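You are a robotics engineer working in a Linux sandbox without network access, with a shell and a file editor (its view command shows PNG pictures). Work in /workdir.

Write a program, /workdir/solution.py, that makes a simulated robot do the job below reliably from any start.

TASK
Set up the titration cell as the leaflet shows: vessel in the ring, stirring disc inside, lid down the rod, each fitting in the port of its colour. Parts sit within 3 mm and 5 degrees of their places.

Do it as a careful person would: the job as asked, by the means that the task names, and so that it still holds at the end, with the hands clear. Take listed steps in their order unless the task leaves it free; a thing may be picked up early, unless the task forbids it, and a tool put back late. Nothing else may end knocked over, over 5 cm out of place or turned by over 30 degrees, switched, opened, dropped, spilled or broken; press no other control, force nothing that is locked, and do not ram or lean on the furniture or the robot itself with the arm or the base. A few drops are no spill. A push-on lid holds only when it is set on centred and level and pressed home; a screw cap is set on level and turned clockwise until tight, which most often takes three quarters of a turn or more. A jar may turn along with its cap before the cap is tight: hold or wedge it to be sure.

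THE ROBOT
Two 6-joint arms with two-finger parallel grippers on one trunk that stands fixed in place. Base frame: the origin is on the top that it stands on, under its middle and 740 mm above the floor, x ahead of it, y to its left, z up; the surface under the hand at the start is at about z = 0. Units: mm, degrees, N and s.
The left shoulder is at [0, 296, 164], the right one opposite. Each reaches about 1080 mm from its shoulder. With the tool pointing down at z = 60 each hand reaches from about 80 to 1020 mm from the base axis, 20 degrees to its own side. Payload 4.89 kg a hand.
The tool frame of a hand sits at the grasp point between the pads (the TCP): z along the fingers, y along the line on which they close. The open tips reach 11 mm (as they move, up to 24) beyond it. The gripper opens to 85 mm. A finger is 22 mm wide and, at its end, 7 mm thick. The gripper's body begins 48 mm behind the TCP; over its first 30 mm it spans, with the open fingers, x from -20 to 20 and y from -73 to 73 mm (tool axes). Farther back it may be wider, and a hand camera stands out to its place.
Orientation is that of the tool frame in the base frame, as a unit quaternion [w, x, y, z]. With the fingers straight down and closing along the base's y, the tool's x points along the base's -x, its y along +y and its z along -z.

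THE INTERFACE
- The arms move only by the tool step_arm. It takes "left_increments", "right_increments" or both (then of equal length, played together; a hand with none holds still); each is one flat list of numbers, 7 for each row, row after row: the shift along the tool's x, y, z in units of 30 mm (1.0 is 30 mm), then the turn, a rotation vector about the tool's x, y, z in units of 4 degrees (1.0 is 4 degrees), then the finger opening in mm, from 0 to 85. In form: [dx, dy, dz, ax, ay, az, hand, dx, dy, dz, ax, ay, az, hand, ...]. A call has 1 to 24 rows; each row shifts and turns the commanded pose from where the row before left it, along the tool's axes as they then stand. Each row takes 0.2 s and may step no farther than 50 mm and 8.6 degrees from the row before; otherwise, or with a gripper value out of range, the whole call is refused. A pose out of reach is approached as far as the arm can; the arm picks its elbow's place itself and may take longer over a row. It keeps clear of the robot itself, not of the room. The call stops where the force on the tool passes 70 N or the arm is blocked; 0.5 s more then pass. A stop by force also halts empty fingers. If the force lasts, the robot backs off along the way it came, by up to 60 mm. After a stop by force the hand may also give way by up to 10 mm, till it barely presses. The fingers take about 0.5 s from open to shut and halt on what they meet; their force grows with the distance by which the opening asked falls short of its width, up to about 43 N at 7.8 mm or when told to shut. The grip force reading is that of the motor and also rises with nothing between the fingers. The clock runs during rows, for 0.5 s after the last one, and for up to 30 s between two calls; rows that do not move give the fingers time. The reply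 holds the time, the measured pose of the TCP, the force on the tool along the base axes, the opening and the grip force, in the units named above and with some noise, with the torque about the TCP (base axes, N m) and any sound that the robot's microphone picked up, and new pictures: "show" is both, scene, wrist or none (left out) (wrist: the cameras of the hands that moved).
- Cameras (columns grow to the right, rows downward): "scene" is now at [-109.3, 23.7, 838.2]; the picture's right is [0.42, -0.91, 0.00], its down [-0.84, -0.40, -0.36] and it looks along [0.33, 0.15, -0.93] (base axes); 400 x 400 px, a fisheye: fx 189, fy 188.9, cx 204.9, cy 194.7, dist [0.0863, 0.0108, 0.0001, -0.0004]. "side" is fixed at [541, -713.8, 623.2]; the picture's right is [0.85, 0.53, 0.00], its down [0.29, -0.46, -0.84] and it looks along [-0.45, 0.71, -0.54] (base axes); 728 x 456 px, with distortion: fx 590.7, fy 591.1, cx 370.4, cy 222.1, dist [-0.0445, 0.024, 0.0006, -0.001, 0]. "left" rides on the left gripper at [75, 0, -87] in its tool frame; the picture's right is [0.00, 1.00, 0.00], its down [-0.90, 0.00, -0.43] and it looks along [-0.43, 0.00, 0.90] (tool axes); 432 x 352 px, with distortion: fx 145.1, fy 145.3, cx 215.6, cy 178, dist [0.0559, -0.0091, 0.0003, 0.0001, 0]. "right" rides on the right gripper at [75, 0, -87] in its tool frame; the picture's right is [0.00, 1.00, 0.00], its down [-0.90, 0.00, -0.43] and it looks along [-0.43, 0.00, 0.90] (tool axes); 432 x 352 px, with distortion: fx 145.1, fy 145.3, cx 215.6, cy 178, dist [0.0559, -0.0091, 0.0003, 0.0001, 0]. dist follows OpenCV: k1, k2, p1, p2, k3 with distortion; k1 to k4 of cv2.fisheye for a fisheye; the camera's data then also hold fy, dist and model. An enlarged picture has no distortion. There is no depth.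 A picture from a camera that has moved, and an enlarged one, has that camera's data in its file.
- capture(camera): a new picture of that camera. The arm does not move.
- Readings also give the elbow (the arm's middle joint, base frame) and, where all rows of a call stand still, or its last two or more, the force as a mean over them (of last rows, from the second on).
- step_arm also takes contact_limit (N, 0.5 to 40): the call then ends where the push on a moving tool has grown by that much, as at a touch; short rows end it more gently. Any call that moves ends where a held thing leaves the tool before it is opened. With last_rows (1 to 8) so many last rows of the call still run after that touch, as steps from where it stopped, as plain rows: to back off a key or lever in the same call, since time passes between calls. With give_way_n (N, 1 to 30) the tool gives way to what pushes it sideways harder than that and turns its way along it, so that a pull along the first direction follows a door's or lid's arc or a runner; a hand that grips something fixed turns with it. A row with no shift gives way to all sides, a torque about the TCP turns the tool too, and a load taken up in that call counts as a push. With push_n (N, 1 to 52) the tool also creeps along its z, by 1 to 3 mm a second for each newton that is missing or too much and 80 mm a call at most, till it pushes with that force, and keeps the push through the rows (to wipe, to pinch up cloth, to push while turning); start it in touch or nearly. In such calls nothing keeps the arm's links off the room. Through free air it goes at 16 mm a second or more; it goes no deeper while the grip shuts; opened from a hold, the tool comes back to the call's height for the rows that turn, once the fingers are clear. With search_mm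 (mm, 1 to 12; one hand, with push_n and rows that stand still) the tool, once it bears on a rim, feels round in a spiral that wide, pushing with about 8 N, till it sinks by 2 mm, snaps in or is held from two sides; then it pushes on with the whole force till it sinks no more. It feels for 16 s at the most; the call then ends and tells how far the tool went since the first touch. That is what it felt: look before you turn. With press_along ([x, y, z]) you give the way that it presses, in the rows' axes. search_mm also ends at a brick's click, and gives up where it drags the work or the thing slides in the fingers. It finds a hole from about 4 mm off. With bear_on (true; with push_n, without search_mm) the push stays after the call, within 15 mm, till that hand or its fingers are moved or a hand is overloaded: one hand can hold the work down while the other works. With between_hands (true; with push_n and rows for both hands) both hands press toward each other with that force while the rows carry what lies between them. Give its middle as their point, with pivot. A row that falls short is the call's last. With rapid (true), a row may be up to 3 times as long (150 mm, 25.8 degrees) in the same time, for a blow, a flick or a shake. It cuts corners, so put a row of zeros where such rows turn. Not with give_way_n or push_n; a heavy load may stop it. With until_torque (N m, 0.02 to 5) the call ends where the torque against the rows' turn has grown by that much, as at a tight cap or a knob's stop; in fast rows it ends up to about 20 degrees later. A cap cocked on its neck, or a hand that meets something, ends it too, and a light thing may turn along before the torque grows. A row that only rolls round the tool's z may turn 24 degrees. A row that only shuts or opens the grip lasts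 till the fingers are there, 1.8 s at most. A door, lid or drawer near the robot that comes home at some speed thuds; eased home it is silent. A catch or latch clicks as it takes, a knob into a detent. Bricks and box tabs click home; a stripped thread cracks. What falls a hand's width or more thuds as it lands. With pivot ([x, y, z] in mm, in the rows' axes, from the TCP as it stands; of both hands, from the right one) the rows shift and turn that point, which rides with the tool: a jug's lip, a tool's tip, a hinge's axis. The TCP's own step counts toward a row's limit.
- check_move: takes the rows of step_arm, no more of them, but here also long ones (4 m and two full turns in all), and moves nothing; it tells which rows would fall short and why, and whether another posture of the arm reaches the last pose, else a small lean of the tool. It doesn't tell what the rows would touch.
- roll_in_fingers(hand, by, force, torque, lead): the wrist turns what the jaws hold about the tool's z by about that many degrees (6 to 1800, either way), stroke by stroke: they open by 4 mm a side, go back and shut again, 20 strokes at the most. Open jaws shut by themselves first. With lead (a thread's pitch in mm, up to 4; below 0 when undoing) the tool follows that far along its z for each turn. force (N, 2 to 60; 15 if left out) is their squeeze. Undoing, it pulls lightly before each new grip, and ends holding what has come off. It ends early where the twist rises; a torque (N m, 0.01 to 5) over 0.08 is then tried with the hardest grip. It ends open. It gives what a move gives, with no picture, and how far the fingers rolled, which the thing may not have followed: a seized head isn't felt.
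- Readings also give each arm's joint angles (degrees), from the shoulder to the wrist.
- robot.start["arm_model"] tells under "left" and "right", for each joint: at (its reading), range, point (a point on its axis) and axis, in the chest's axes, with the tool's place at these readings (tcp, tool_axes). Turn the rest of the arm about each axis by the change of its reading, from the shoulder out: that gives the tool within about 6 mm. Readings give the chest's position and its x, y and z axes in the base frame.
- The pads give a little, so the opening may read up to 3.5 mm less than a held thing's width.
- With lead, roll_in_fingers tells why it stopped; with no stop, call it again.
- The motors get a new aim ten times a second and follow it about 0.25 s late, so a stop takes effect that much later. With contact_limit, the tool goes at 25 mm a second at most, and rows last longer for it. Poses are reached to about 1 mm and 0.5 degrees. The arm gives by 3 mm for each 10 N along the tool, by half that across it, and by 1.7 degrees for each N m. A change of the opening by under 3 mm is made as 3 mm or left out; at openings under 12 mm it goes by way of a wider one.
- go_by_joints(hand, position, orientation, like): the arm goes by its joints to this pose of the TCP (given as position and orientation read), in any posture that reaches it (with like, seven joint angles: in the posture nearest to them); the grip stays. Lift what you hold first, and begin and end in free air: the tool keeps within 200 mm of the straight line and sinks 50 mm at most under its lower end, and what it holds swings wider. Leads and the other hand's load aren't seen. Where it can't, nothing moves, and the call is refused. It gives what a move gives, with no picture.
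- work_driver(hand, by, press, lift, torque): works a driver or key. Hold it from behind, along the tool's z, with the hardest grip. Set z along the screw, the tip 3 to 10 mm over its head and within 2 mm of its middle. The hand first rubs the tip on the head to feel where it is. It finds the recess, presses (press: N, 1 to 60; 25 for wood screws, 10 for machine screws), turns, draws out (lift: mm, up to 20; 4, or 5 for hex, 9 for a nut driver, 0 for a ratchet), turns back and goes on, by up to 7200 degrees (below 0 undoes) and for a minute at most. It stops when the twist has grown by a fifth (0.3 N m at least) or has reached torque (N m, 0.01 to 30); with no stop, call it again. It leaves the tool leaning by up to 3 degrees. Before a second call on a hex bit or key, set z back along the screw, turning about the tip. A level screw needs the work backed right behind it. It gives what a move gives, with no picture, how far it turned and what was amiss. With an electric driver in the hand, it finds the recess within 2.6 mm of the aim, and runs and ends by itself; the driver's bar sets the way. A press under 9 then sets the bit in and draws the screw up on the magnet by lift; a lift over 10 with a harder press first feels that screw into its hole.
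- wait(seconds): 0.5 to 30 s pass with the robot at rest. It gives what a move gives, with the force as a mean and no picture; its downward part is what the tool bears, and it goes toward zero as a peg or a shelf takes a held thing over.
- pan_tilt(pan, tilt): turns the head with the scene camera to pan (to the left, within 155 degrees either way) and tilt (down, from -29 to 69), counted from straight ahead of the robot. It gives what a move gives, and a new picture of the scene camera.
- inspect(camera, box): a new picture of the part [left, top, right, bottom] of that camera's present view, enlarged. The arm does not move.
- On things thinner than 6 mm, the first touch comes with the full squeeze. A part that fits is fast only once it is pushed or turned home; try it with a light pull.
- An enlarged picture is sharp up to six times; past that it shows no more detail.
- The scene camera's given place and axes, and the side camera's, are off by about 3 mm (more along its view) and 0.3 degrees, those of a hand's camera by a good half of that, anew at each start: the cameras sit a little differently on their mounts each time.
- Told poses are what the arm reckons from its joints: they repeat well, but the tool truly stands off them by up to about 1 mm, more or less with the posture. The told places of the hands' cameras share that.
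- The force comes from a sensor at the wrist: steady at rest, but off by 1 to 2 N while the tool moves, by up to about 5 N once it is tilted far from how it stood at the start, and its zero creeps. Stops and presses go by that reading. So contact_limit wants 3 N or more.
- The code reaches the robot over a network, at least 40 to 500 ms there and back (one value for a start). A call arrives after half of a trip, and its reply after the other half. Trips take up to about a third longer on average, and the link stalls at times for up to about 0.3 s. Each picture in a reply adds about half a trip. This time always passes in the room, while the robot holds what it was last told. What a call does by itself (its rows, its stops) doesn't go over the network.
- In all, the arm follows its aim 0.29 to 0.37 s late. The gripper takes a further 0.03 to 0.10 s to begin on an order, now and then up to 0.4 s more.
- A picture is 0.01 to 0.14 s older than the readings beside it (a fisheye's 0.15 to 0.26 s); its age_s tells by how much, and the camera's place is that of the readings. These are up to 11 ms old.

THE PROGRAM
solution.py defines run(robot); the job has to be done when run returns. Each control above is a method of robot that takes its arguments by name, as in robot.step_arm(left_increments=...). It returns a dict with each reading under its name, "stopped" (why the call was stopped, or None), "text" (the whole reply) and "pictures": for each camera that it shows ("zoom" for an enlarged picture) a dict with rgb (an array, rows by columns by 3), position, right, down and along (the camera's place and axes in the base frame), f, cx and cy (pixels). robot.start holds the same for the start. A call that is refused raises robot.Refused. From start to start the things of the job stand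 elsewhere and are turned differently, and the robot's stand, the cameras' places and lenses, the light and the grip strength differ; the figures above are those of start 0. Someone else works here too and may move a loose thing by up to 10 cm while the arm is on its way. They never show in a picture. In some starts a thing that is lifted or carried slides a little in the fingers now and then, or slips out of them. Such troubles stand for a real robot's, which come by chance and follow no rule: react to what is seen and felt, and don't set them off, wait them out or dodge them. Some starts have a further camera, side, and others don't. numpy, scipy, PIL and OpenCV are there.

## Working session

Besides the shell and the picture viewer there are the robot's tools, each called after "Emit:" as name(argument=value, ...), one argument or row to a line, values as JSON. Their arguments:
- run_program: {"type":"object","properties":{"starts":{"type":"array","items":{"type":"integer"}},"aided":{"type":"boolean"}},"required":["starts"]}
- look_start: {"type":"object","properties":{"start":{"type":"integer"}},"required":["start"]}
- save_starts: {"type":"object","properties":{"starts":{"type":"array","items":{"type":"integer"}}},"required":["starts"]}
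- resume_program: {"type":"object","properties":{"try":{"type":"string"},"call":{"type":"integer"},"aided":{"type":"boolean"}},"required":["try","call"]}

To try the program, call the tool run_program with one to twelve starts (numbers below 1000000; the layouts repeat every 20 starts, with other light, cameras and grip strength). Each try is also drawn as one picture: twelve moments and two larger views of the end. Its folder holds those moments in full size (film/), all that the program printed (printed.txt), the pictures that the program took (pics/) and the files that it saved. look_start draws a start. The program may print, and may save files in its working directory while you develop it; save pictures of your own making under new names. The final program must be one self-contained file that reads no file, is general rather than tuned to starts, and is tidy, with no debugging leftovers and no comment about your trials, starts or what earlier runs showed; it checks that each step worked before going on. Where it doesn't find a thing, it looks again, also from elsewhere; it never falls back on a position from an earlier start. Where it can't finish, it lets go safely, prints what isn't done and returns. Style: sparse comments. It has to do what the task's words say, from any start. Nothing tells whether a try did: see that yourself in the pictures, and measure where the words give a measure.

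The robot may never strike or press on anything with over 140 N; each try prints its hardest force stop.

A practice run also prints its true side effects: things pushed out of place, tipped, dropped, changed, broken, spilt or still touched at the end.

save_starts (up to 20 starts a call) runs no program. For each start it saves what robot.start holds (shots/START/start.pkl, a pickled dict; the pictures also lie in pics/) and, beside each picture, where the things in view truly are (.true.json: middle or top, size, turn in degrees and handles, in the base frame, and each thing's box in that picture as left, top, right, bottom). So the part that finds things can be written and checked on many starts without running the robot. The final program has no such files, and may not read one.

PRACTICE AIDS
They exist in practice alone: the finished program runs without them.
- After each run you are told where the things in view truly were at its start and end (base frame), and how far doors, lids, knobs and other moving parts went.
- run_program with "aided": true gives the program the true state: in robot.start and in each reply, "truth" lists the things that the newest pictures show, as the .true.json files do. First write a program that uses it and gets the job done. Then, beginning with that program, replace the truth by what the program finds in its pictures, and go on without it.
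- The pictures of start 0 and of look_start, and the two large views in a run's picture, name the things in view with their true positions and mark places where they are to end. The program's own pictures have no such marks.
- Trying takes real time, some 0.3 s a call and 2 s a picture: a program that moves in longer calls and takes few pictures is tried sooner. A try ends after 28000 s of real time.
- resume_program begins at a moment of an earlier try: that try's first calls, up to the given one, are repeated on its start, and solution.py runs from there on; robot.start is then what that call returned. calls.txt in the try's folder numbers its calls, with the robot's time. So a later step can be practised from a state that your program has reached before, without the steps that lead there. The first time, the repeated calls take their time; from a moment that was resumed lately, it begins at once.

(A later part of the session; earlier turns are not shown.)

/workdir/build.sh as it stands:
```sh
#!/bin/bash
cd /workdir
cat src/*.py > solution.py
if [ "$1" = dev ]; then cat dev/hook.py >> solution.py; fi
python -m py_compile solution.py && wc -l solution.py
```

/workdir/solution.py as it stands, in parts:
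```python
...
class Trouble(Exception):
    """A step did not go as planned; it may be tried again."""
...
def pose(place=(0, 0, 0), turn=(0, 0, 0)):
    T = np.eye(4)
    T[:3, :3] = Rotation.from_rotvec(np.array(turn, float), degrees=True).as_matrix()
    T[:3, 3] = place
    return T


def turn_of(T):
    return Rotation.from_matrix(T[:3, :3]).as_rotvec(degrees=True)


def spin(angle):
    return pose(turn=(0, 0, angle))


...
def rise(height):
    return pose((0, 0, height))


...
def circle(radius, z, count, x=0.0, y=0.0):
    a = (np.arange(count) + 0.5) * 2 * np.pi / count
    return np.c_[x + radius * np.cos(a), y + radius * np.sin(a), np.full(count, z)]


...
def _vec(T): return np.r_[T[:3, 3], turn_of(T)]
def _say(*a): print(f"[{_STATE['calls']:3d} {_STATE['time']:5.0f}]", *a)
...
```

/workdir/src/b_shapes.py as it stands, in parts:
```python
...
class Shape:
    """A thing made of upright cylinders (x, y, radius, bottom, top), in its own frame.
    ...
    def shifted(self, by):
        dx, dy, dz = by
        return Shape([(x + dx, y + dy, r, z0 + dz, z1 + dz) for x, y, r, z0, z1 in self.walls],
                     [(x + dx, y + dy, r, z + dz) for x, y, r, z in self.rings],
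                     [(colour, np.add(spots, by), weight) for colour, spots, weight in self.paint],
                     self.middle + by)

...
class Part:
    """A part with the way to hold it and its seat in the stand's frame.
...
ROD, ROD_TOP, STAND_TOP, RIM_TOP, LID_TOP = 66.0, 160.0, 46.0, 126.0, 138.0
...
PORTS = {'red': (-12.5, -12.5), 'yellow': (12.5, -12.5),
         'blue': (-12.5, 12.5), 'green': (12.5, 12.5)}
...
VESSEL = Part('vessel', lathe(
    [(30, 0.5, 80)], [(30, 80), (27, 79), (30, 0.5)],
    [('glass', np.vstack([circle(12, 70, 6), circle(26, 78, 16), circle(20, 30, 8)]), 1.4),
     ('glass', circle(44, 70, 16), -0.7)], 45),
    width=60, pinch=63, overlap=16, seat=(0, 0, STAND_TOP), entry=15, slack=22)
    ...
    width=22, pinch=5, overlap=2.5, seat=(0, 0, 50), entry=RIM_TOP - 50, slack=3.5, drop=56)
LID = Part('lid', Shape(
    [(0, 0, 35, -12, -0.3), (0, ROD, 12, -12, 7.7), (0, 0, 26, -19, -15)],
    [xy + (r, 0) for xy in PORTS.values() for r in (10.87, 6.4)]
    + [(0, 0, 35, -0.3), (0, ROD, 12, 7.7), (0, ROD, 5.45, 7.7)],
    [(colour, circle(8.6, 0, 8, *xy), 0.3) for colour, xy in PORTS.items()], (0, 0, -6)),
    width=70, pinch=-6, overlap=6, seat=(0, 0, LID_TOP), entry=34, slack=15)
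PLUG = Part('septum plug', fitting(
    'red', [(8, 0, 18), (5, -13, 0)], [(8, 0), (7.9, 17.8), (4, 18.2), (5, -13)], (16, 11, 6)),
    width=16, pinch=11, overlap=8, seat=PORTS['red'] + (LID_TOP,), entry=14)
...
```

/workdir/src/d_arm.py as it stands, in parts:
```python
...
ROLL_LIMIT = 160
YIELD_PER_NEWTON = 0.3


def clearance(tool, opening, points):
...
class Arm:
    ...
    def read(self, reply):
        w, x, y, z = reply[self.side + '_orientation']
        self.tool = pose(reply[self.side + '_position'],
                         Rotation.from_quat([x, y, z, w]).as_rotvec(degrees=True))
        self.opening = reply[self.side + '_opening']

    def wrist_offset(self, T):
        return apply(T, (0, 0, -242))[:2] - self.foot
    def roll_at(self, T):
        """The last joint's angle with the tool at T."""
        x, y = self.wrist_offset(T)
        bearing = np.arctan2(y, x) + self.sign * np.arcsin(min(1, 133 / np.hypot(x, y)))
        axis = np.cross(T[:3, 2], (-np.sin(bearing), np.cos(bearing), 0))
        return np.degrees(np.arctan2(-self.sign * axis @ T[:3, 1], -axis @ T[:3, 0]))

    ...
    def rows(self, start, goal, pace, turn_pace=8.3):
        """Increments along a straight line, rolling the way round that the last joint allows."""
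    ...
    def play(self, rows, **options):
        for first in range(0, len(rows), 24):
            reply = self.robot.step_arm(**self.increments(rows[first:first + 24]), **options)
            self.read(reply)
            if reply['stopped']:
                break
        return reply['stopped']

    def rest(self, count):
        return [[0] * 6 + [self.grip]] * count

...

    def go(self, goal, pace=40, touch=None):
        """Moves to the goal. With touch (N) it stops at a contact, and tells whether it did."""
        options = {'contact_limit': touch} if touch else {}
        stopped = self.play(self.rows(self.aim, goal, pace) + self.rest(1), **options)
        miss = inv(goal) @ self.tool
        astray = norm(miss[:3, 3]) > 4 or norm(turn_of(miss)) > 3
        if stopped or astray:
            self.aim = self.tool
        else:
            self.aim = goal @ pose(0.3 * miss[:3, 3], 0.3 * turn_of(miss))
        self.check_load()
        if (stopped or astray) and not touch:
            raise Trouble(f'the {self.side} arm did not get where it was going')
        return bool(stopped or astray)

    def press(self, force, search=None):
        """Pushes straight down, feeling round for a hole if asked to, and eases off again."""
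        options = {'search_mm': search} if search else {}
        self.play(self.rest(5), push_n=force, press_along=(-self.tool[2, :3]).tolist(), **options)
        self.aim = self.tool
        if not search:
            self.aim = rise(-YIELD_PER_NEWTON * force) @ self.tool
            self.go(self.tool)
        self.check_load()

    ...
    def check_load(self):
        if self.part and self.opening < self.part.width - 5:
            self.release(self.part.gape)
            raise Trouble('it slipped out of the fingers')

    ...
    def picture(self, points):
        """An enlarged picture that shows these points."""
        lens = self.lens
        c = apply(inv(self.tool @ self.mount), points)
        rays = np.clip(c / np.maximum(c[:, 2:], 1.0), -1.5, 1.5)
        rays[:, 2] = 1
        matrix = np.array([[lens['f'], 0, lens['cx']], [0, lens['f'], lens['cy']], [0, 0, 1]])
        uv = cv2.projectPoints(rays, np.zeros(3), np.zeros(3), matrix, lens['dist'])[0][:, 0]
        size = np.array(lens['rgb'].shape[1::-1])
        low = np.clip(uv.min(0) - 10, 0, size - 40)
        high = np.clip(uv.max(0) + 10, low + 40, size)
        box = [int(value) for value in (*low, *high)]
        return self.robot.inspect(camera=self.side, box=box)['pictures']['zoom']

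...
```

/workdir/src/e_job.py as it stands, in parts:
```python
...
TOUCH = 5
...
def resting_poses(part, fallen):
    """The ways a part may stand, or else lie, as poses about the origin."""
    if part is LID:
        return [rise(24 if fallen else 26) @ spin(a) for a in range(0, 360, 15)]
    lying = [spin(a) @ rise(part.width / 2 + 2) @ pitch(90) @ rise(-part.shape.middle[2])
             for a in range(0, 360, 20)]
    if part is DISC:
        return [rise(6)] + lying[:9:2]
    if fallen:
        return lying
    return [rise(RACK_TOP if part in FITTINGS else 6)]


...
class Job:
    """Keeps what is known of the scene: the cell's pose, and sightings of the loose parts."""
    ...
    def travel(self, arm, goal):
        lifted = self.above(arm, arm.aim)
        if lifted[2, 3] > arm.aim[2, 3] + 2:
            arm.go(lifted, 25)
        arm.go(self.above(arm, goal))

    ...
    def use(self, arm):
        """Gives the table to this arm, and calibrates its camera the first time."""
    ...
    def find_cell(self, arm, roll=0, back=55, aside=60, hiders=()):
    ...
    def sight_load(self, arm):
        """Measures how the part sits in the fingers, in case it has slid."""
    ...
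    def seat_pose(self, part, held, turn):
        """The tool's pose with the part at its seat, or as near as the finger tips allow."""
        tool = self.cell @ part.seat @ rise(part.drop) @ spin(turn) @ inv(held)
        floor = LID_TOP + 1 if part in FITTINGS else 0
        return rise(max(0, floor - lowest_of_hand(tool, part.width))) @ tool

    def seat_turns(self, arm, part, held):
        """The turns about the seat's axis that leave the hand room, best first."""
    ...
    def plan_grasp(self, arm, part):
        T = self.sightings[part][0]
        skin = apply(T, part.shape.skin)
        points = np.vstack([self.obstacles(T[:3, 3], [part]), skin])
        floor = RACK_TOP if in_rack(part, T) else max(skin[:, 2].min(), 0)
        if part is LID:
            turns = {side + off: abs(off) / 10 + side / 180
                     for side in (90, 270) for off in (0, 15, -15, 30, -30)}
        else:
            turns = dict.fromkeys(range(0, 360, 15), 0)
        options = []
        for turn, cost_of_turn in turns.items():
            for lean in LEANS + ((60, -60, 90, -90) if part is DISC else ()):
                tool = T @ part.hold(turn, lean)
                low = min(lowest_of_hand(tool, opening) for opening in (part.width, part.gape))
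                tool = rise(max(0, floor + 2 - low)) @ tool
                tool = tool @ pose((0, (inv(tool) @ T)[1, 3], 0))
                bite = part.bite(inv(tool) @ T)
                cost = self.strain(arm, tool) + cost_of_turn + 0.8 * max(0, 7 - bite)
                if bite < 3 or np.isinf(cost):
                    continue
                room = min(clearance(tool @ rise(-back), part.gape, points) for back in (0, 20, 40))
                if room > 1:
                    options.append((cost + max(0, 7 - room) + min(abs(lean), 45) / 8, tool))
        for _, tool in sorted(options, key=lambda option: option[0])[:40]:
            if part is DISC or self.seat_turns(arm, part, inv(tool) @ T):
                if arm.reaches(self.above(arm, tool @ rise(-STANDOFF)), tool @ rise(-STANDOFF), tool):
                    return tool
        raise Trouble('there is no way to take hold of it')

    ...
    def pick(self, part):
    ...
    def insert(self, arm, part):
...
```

```bash
cd /workdir && python - <<'EOF'
b=open('src/b_shapes.py').read()
old=b[b.index("LID = Part("):b.index("PLUG = Part(")]
new='''LID = Part('lid', Shape(
    [(0, 0, 35, -12, -0.3), (0, ROD, 12, -12, 7.7), (0, 0, 26, -19, -15)],
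    [xy + (r, 0) for xy in PORTS.values() for r in (10.87, 6.4)]
    + [(0, 0, 35, -0.3), (0, ROD, 12, 7.7), (0, ROD, 5.45, 7.7)],
    [(colour, circle(8.6, 0, 8, *xy), 0.3) for colour, xy in PORTS.items()],
    (0, 0, -6)).shifted((0, -ROD, 0)),
    width=24, pinch=-2, overlap=9, seat=(0, ROD, LID_TOP), entry=34)
'''
b=b.replace(old,new)
open('src/b_shapes.py','w').write(b)
e=open('src/e_job.py').read()
e=e.replace("return [rise(24 if fallen else 26) @ spin(a) for a in range(0, 360, 15)]","return [rise(20 if fallen else 26) @ spin(a) @ pose((0, ROD, 0)) for a in range(0, 360, 15)]")
e=e.replace("abs(off) / 10 + side / 180","abs(off) / 10 + (side == 90)")
open('src/e_job.py','w').write(e)
d=open('src/d_arm.py').read()
d=d.replace('''        self.opening = reply[self.side + '_opening']
''','''        self.opening = reply[self.side + '_opening']
        self.force = np.array(reply[self.side + '_wrist_force'])
''')
old=d[d.index("    def go(self"):d.index("    def press(")]
new='''    def go(self, goal, pace=40, touch=None):
        """Moves to the goal. With touch (N) it stops at a contact, and tells whether it did."""
        options = {'contact_limit': touch} if touch else {}
        for _ in range(2):
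            stopped = self.play(self.rows(self.aim, goal, pace) + self.rest(1), **options)
            miss = inv(goal) @ self.tool
            arrived = not stopped and norm(miss[:3, 3]) < 4 and norm(turn_of(miss)) < 3
            loaded = not stopped and norm(self.force) > 6
            if loaded:
                self.aim = goal
            else:
                self.aim = goal @ pose(0.3 * miss[:3, 3], 0.3 * turn_of(miss)) if arrived else self.tool
            self.check_load()
            if arrived or (touch and (stopped or loaded)):
                return not arrived
            if stopped or loaded:
                break
        raise Trouble(f'the {self.side} arm did not get where it was going')

'''
d=d.replace(old,new)
old=d[d.index("        low = np.clip(uv.min(0) - 10"):d.index("        box = [int(value)")]
new='''        margin = np.maximum(10, (lens['f'] * size / (FINEST * c[:, 2].mean()) - np.ptp(uv, axis=0)) / 2)
        low = np.clip(uv.min(0) - margin, 0, size - 40)
        high = np.clip(uv.max(0) + margin, low + 40, size)
'''
d=d.replace(old,new)
d=d.replace("YIELD_PER_NEWTON = 0.3\n","YIELD_PER_NEWTON = 0.3\nFINEST = 4          # pixels to the mm; the models are not finer than that\n")
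open('src/d_arm.py','w').write(d)
EOF
cat > dev/x1.py <<'EOF'

def trial(job, arm, part, goal, off, how):
    hover = rise(part.entry + 7)
    job.find_cell(arm, np.clip(arm.roll_at(goal), -135, 135))
    goal = pose(job.cell[:3,:3] @ np.array([*off, 0.])) @ job.seat_pose(part, arm.held, job.turn)
    job.travel(arm, hover @ goal); arm.go(hover @ goal, 5, TOUCH)
    c0 = job.cell.copy()
    if how == 'plain':
        arm.go(rise(-2) @ goal, 2, 15)
    elif how == 'give':
        arm.play(arm.rows(arm.aim, rise(-2) @ goal, 2), contact_limit=12, give_way_n=2); arm.aim = arm.tool
    elif how == 'push':
        arm.play(arm.rest(24), push_n=10, give_way_n=2); arm.aim = arm.tool
    r = arm.robot.capture(camera=arm.side)
    t = [x for x in r['truth'] if part.name in x['name']][0]
    _say('TRIAL', part.name, off, how, 'left', _vec(inv(job.cell) @ arm.tool @ inv(goal) @ job.cell)[3:], arm.tool[:3,3]-goal[:3,3], 'F', arm.force, 'truth', t['centre'], t['tilt'])
    try: arm.go(hover @ arm.tool, 5)
    except Trouble as e: print(e)
    job.sight_load(arm)

def _run(robot):
    job = Job(robot)
    for arm in (job.left, job.right): arm.go(rise(max(0, 330 - arm.aim[2, 3])) @ arm.aim)
    arm = job.use(job.left)
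    for part in (VESSEL, LID):
        while True:
            try:
                job.pick(part); job.travel(arm, arm.aim); break
            except Trouble as e: print(e)
        job.turn = job.seat_turns(arm, part, arm.held)[0]
        goal = job.seat_pose(part, arm.held, job.turn)
        for how in ('plain', 'give', 'push'):
            for off in ((0, 0), (1.5, 0), (0, -1.5)):
                trial(job, arm, part, goal, off, how)
        job.insert(arm, part); job.seated.append(part)
EOF
./build.sh dev; cat dev/x1.py >> solution.py
```

```text
1170 solution.py
```

Emit:
run_program(
  starts=[2],
  aided=true,
)

```text
start 2: the program crashed; ended at 520 s after 285 calls; force stops 0; side effects: tc lid is still touched; picture: runs/021_start2/film.png
truly, at the start (base frame, mm): titration stand middle [343.0, -50.0, 80.0], turned 19.0 degrees; titration vessel middle [361.0, 283.0, 48.0], turned -113.0 degrees; stirring disc middle [280.0, 253.0, 13.0], turned 61.0 degrees; cell lid middle [293.0, 121.0, 22.0], turned -115.0 degrees; septum plug middle [308.0, -312.0, 76.0], turned -104.0 degrees; platinum electrode middle [298.0, -353.0, 69.0], turned -104.0 degrees; drying tube middle [319.0, -272.0, 102.0], turned -104.0 degrees; titration cell leaflet middle [583.0, 35.0, 133.0], turned -89.0 degrees; lens wipe box middle [640.0, -560.0, 35.0], turned -97.0 degrees; fitting holder middle [310.0, -291.0, 37.0], turned -104.0 degrees
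truly, at the end (base frame, mm): titration stand middle [343.0, -49.0, 80.0], turned 20.0 degrees; titration vessel middle [348.0, -62.0, 86.0], turned -154.0 degrees; stirring disc middle [280.0, 253.0, 13.0], turned 61.0 degrees; cell lid middle [340.0, -39.0, 177.0], turned 21.0 degrees; septum plug middle [308.0, -312.0, 76.0], turned -104.0 degrees; dosing tip middle [329.0, -231.0, 61.0], turned -104.0 degrees; platinum electrode middle [298.0, -353.0, 69.0], turned -104.0 degrees; drying tube middle [319.0, -272.0, 102.0], turned -104.0 degrees; titration cell leaflet middle [583.0, 35.0, 133.0], turned -89.0 degrees; cell parts holder middle [298.0, 203.0, 4.0], turned -100.0 degrees; fitting holder middle [310.0, -291.0, 37.0], turned -104.0 degrees
t#89 sight_load v[69] g0.58 at [324.8   0.2 176.7] tilt 2.2 hd 18.8 moved [-2.2 -0.  -0.9 -0.   0.7 -0. ]
[250   467]   fit#90 sight_load v[69] g0.66 at [324.8   0.4 176. ] tilt 4.8 hd 18.8 moved [-2.3 -0.  -0.2 -0.   3.3 -0. ]
[255   473]   fit#91 find_cell v[70, 71] g0.67 at [347.1 -61.6   0. ] tilt 0.0 hd 20.0 moved [ 0.3  0.2 -0. ]
[259   483] TRIAL lid (1.5, 0) push left [-0.9  0.3 -0.7] [ 0.1 -2.2 -3.4] F [ 0.4 -2.2  8.4] truth [341.0, -42.0, 133.0] 5
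[261   486]   fit#92 sight_load v[72] g0.66 at [324.9   1.7 173.7] tilt 1.9 hd 19.2 moved [-2.7 -0.  -1.7 -0.   1.1 -0. ]
[261   486]   fit#93 sight_load v[72] g0.76 at [324.9   1.7 172. ] tilt 5.6 hd 19.2 moved [-2.7 -0.   0.   0.   4.8 -0. ]
[266   492]   fit#94 find_cell v[73, 74] g0.66 at [346.8 -61.6   0. ] tilt 0.0 hd 19.6 moved [-0.3  0.  -0. ]
[270   502] TRIAL lid (0, -1.5) push left [-0.3  0.1 -0.4] [ 0.5 -0.6 -3.6] F [1.6 2.  9.2] truth [341.0, -42.0, 133.0] 5
[273   506]   fit#95 sight_load v[75] g0.75 at [324.8   1.7 178.5] tilt 2.1 hd 19.1 moved [-2.5 -0.  -2.5  0.   1.8 -0. ]
[273   506]   fit#96 sight_load v[75] g0.84 at [324.7   1.8 176.1] tilt 5.0 hd 19.1 moved [-2.5 -0.  -0.2  0.   4.8 -0. ]
[276   510]   fit#97 sight_load v[76] g0.74 at [325.1   1.7 196. ] tilt 1.9 hd 18.1 moved [-2.7 -0.  -2.4  0.   1.7 -0. ]
[276   510]   fit#98 sight_load v[76] g0.84 at [325.1   1.8 193.7] tilt 4.9 hd 18.1 moved [-2.7 -0.  -0.1  0.   4.6 -0. ]
[280   514]   fit#99 find_cell v[77, 78] g0.65 at [346.8 -61.4   0. ] tilt 0.0 hd 19.6 moved [ 0.   0.2 -0. ]
[284   519]   fit#100 sight_load v[79] g0.51 at [323.7   3.3 180. ] tilt 0.7 hd 19.7 moved [-2.2  0.  -1.  -0.   0.9  0. ]
[284   519]   fit#101 sight_load v[79] g0.60 at [323.7   3.4 179.4] tilt 6.3 hd 19.7 moved [-2.  -0.  -0.4 -0.   6.5 -0. ]
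[285   519]   fit#102 insert v[80] g0.01 at [343.8 -62.9   0. ] tilt 0.0 hd 21.3 moved [-3.1 -1.5 -0. ]
views 81 cpu 27
Traceback (most recent call last):
  File "solution.py", line 1167, in run
    try: _run(_Spy(robot))
         ~~~~^^^^^^^^^^^^^
  File "solution.py", line 1205, in _run
    job.insert(arm, part); job.seated.append(part)
    ~~~~~~~~~~^^^^^^^^^^^
  File "solution.py", line 1012, in insert
    raise Trouble('the stand has been moved')
<run_path>.Trouble: the stand has been moved
```

```bash
cd /workdir; grep -v "fit#.*find_cell" runs/021_start2/printed.txt | cut -c1-200 | sed 's/the force on the tool changed by as much as was asked; the commanded pose now l[a-z]*/TOUCH/' | head -150
```

```text
[ 19    36] calibrate left [1.27, 0.34, -4.08, -0.21, 0.15, 0.08] cell [346.7 -62.2   0.    0.    0.   19.2] (4.6s)
[ 27    47] scan vessel False [359.2 283.9   8.4] g0.71 [364.1 568.    6. ] g0.27 (0.9s)
[ 27    47] scan stirring disc False [278.8 254.2   9.3] g0.94 [236.8 240.7  11. ] g0.54 (8.0s)
[ 27    47] scan lid False [331.2 102.7  27.3] g0.84 [309.9 213.   32.1] g0.17 (4.8s)
[ 31    66]   fit#30 locate v[11, 12] g0.85 at [360.3 284.1   8.6] tilt 0.5 hd 0.1 moved [0.6 0.4 0.1]
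[ 31    66] locate vessel [359.9 284.2   8.6   0.    0.    0. ] g0.85 #30 (14.0s)
[ 32    66] plan_grasp vessel tool [359.9 284.2  74.1] tilt 0 lean 0 roll 1 (0.6s)
[ 35    73]   fit#31 pick v[13] g0.83 at [361.3 284.1   7.3] tilt 0.5 hd 0.0 moved [ 1.  -0.  -1.3]
[ 35    73]   fit#32 pick v[11, 12, 13] g0.82 at [360.1 284.2   8.2] tilt 0.0 hd 0.0 moved [ 0.2 -0.1 -0.3]
[ 38    80] take vessel opening 60.2 (0.0s)
[ 39    82]       truth titration vessel HAND [-1.1  0.2 25.1] -113.0 1
[ 49   102] TRIAL vessel (0, 0) plain left [ 0.1 -0.1 -0.1] [ 0.8 -0.1  0. ] F [-1.3  1.1  5.4] truth [348.0, -62.0, 86.0] 0
[ 51   105]   fit#34 sight_load v[16] g0.64 at [348.  -61.9  67.3] tilt 0.3 hd -41.1 moved [ 0.2 -0.   0.1  0.  -0.3 -0. ]
[ 51   105]   fit#35 sight_load v[16] g0.66 at [348.4 -62.2  67.1] tilt 1.3 hd -41.1 moved [ 0.8  0.   0.3 -0.  -1.4  0. ]
[ 60   123] TRIAL vessel (1.5, 0) plain left [-0.3 -0.  -0.3] [-0.2 -0.6  0. ] F [-2.1 -2.7  5.2] truth [348.0, -63.0, 86.0] 1
[ 62   126]   fit#37 sight_load v[19] g0.65 at [348.5 -62.4  67.8] tilt 0.6 hd -41.1 moved [ 0.2 -0.   0.1  0.  -0.3  0. ]
[ 62   126]   fit#38 sight_load v[19] g0.65 at [348.6 -62.5  67.9] tilt 0.9 hd -41.1 moved [ 0.4  0.   0.   0.  -0.6  0. ]
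[ 71   144] TRIAL vessel (0, -1.5) plain left [-0.  -0.  -0.1] [0.3 0.5 0.1] F [-1.   0.3  2.6] truth [348.0, -63.0, 86.0] 0
[ 73   146]   fit#40 sight_load v[22] g0.63 at [346.9 -63.   67.4] tilt 0.1 hd -41.1 moved [ 0.2  0.  -0.1  0.  -0.   0. ]
[ 73   146]   fit#41 sight_load v[22] g0.62 at [346.9 -63.   67.9] tilt 0.3 hd -41.1 moved [ 0.4  0.  -0.5  0.  -0.2  0. ]
[ 82   164] TRIAL vessel (0, 0) give left [ 0.2 -0.1 -0.2] [ 0.6 -0.5 -0.1] F [-1.4  0.   3. ] truth [348.0, -63.0, 86.0] 0
[ 84   167]   fit#43 sight_load v[25] g0.65 at [346.8 -61.6  66.1] tilt 0.2 hd -40.6 moved [ 0.6 -0.   0.3  0.  -0.3 -0. ]
[ 84   167]   fit#44 sight_load v[25] g0.72 at [347.4 -62.   65.6] tilt 1.3 hd -40.6 moved [ 1.1  0.   0.9 -0.  -1.4  0. ]
[ 93   185] TRIAL vessel (1.5, 0) give left [ 0.1 -0.1 -0.1] [-0.2 -0.3 -0.1] F [-1.2 -0.5  2.7] truth [348.0, -63.0, 86.0] 0
[ 95   188]   fit#46 sight_load v[28] g0.65 at [347.9 -61.7  65.9] tilt 0.1 hd -41.1 moved [ 0.3  0.   0.1  0.  -0.1 -0. ]
[ 95   188]   fit#47 sight_load v[28] g0.67 at [347.7 -61.5  66.8] tilt 0.9 hd -41.1 moved [-0.5  0.  -0.9  0.   0.9 -0. ]
[104   206] TRIAL vessel (0, -1.5) give left [ 0.1  0.1 -0. ] [0.1 0.4 0. ] F [-0.5  0.3  2.2] truth [347.0, -63.0, 86.0] 0
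[106   208]   fit#49 sight_load v[31] g0.65 at [346.5 -62.7  66.8] tilt 0.2 hd -41.1 moved [ 0.4  0.   0.1  0.  -0.2  0. ]
[106   208]   fit#50 sight_load v[31] g0.68 at [346.8 -62.9  66.5] tilt 1.1 hd -41.1 moved [ 1.   0.   0.4  0.  -1.1  0. ]
[115   228] TRIAL vessel (0, 0) push left [ 0.  -0.3 -0.2] [ 0.6 -0.7 -0.1] F [-1.1  0.1 10. ] truth [348.0, -63.0, 86.0] 0
[118   232]   fit#52 sight_load v[34] g0.66 at [347.1 -61.9  67.4] tilt 0.4 hd -41.2 moved [ 0.2 -0.   0.4  0.  -0.3  0. ]
[118   232]   fit#53 sight_load v[34] g0.71 at [347.8 -62.5  66.9] tilt 1.5 hd -41.2 moved [ 0.7  0.   1.  -0.  -1.5  0. ]
[127   253] TRIAL vessel (1.5, 0) push left [ 0.  -0.2  0.1] [-0.9 -0.6 -0.2] F [ 0.3 -2.7  8.9] truth [348.0, -63.0, 86.0] 0
[130   257]   fit#55 sight_load v[37] g0.68 at [346.8 -61.7  67.7] tilt 0.0 hd -41.1 moved [ 0.6 -0.   0.4  0.  -0.  -0. ]
[130   257]   fit#56 sight_load v[37] g0.73 at [347.  -62.   66.5] tilt 0.7 hd -41.1 moved [ 1.   0.   1.6  0.  -0.7  0. ]
[139   276] TRIAL vessel (0, -1.5) push left [ 0.  -0.2 -0.2] [ 0.7  0.3 -0.3] F [-2.9 -0.8  9.1] truth [348.0, -64.0, 86.0] 0
[142   280]   fit#58 sight_load v[40] g0.66 at [347.7 -62.7  67.7] tilt 0.2 hd -41.2 moved [ 0.6  0.   0.3  0.  -0.2  0. ]
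[142   280]   fit#59 sight_load v[40] g0.68 at [347.9 -62.9  67.3] tilt 1.0 hd -41.2 moved [ 1.2 -0.   0.7  0.  -1.   0. ]
[145   284]   fit#60 sight_load v[41] g0.68 at [347.1 -62.2 174.9] tilt 0.2 hd -41.2 moved [ 0.4  0.  -0.  -0.   0.   0. ]
[145   284]   fit#61 sight_load v[41] g0.63 at [356.8 -70.7 179.6] tilt 10.0 hd -41.2 moved [ -1.4   0.   -3.9   0.  -10.   -0. ]
[153   297]   fit#63 sight_load v[44] g0.69 at [346.4 -61.9  69.1] tilt 0.2 hd -40.9 moved [ 0.4  0.   0.1  0.  -0.   0. ]
[153   297]   fit#64 sight_load v[44] g0.70 at [346.7 -62.2  68. ] tilt 0.8 hd -40.9 moved [ 0.8  0.   1.2  0.  -0.7  0. ]
[154   297]   fit#65 insert v[45] g0.89 at [346.7 -62.3   0. ] tilt 0.0 hd 19.2 moved [ 0.2 -0.3  0. ]
[154   297]   fit#66 insert v[45] g0.89 at [346.7 -62.3   0. ] tilt 0.0 hd 19.2 moved [ 0.2 -0.3  0. ]
[156   303] lower vessel left -0.4 xy [0.1 0.1] F [-0.7, -0.3, 1.8] (0.0s)
[157   305]       truth titration vessel base [347. -63.  86.] -154.0 0
[163   313]   fit#67 locate v[46, 47] g0.93 at [332.1 102.9  27. ] tilt 0.2 hd -115.0 moved [ 0.9  0.1 -0.1]
[163   313] locate lid [ 332.1  102.9   27.1   -0.    -0.  -115. ] g0.93 #67 (0.3s)
[164   313] plan_grasp lid tool [332.1 102.9  39.8] tilt 0 lean 0 roll 6 (0.3s)
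[167   322]   fit#68 pick v[48] g0.90 at [332.1 102.8  27.1] tilt 0.3 hd -115.0 moved [-0.  -0.   0.1]
[167   322]   fit#69 pick v[46, 47, 48] g0.92 at [332.1 102.9  27.1] tilt 0.0 hd -115.0 moved [-0. -0. -0.]
[170   329] take lid opening 24.0 (0.0s)
[171   331]       truth cell lid HAND [42.6 -1.5 17.3] -114.0 0
[181   350] TRIAL lid (0, 0) plain left [-0.3 -0.1  0. ] [ 0.7 -1.4 -0.4] F [ 3.5 -6.1  0.4] truth [341.0, -42.0, 133.0] 0
[183   354]   fit#71 sight_load v[51] g0.47 at [324.9   0.7 179.8] tilt 0.8 hd 19.2 moved [-2.  -0.  -0.4  0.   0.5 -0. ]
[183   354]   fit#72 sight_load v[51] g0.52 at [324.8   1.1 179.2] tilt 2.9 hd 19.2 moved [-2.3 -0.   0.2  0.   2.6 -0. ]
[191   369]       truth titration vessel base [349. -62.  86.] -153.0 0
[192   369] TRIAL lid (1.5, 0) plain left [-0.7  0.  -0.1] [-0.6 -1.9 -0.6] F [-1.9 -2.9  4.4] truth [341.0, -42.0, 133.0] 1
[194   373]   fit#74 sight_load v[54] g0.59 at [325.2   1.3 177.4] tilt 0.7 hd 19.8 moved [-2.1 -0.  -0.2  0.   0.2 -0. ]
[194   373]   fit#75 sight_load v[54] g0.61 at [325.2   1.4 177.2] tilt 2.2 hd 19.8 moved [-2.2 -0.   0.1  0.   1.7 -0. ]
[203   388] TRIAL lid (0, -1.5) plain left [-0.1  0.1 -0. ] [-0.1 -0.7 -0.2] F [-0.4  0.1  1.3] truth [341.0, -42.0, 133.0] 0
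[205   391]   fit#77 sight_load v[57] g0.45 at [324.6  -0.7 179.9] tilt 0.2 hd 19.8 moved [-1.7 -0.  -0.3  0.   0.2 -0. ]
[205   391]   fit#78 sight_load v[57] g0.49 at [324.6  -0.7 179.9] tilt 3.3 hd 19.8 moved [-1.6 -0.  -0.3  0.   3.4 -0. ]
[214   407] TRIAL lid (0, 0) give left [-0.9 -0.1 -0.4] [ 0.5 -1.7 -0.9] F [-1.3  0.7  3.6] truth [341.0, -42.0, 133.0] 1
[215   410]       truth cell lid HAND [44.1 -1.  17.4] 21.0 0
[216   410]   fit#80 sight_load v[60] g0.56 at [324.6   1.  176.6] tilt 0.8 hd 19.5 moved [-1.8 -0.  -0.2  0.   0.3 -0. ]
[216   410]   fit#81 sight_load v[60] g0.58 at [324.6   1.1 176.2] tilt 2.8 hd 19.5 moved [-1.8 -0.   0.1  0.   2.3 -0. ]
[225   425] TRIAL lid (1.5, 0) give left [-0.3  0.2 -0.1] [-0.8 -1.9 -0.5] F [-0.7 -2.4  0.3] truth [341.0, -42.0, 133.0] 0
[227   428]   fit#83 sight_load v[63] g0.50 at [324.7   1.1 179.1] tilt 0.3 hd 19.8 moved [-2.1 -0.  -0.4  0.   0.3 -0. ]
[227   428]   fit#84 sight_load v[63] g0.55 at [324.6   1.3 178.9] tilt 2.6 hd 19.8 moved [-2.2 -0.  -0.2  0.   2.6 -0. ]
[236   444] TRIAL lid (0, -1.5) give left [-0.3  0.1  0. ] [ 0.  -0.5 -0.7] F [-1.5  0.6  4.4] truth [341.0, -42.0, 133.0] 1
[238   447]   fit#86 sight_load v[66] g0.49 at [324.4   0.7 176.3] tilt 0.2 hd 20.0 moved [-2.1 -0.   0.2 -0.  -0.1 -0. ]
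[238   447]   fit#87 sight_load v[66] g0.54 at [324.4   0.6 176.4] tilt 3.2 hd 20.0 moved [-1.9 -0.   0.   0.   3.3 -0. ]
[246   462]       truth cell lid HAND [42.9 -1.3 15.5] 20.0 4
[247   462] TRIAL lid (0, 0) push left [-1.4  0.2 -0.7] [ 1.2 -1.9 -3.2] F [ 0.1 -0.4 10. ] truth [341.0, -42.0, 133.0] 4
[250   467]   fit#89 sight_load v[69] g0.58 at [324.8   0.2 176.7] tilt 2.2 hd 18.8 moved [-2.2 -0.  -0.9 -0.   0.7 -0. ]
[250   467]   fit#90 sight_load v[69] g0.66 at [324.8   0.4 176. ] tilt 4.8 hd 18.8 moved [-2.3 -0.  -0.2 -0.   3.3 -0. ]
[259   483] TRIAL lid (1.5, 0) push left [-0.9  0.3 -0.7] [ 0.1 -2.2 -3.4] F [ 0.4 -2.2  8.4] truth [341.0, -42.0, 133.0] 5
[261   486]   fit#92 sight_load v[72] g0.66 at [324.9   1.7 173.7] tilt 1.9 hd 19.2 moved [-2.7 -0.  -1.7 -0.   1.1 -0. ]
[261   486]   fit#93 sight_load v[72] g0.76 at [324.9   1.7 172. ] tilt 5.6 hd 19.2 moved [-2.7 -0.   0.   0.   4.8 -0. ]
[270   502] TRIAL lid (0, -1.5) push left [-0.3  0.1 -0.4] [ 0.5 -0.6 -3.6] F [1.6 2.  9.2] truth [341.0, -42.0, 133.0] 5
[273   506]   fit#95 sight_load v[75] g0.75 at [324.8   1.7 178.5] tilt 2.1 hd 19.1 moved [-2.5 -0.  -2.5  0.   1.8 -0. ]
[273   506]   fit#96 sight_load v[75] g0.84 at [324.7   1.8 176.1] tilt 5.0 hd 19.1 moved [-2.5 -0.  -0.2  0.   4.8 -0. ]
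[276   510]   fit#97 sight_load v[76] g0.74 at [325.1   1.7 196. ] tilt 1.9 hd 18.1 moved [-2.7 -0.  -2.4  0.   1.7 -0. ]
[276   510]   fit#98 sight_load v[76] g0.84 at [325.1   1.8 193.7] tilt 4.9 hd 18.1 moved [-2.7 -0.  -0.1  0.   4.6 -0. ]
[284   519]   fit#100 sight_load v[79] g0.51 at [323.7   3.3 180. ] tilt 0.7 hd 19.7 moved [-2.2  0.  -1.  -0.   0.9  0. ]
[284   519]   fit#101 sight_load v[79] g0.60 at [323.7   3.4 179.4] tilt 6.3 hd 19.7 moved [-2.  -0.  -0.4 -0.   6.5 -0. ]
[285   519]   fit#102 insert v[80] g0.01 at [343.8 -62.9   0. ] tilt 0.0 hd 21.3 moved [-3.1 -1.5 -0. ]
views 81 cpu 27
Traceback (most recent call last):
  File "solution.py", line 1167, in run
    try: _run(_Spy(robot))
         ~~~~^^^^^^^^^^^^^
  File "solution.py", line 1205, in _run
    job.insert(arm, part); job.seated.append(part)
    ~~~~~~~~~~^^^^^^^^^^^
  File "solution.py", line 1012, in insert
    raise Trouble('the stand has been moved')
<run_path>.Trouble: the stand has been moved
```

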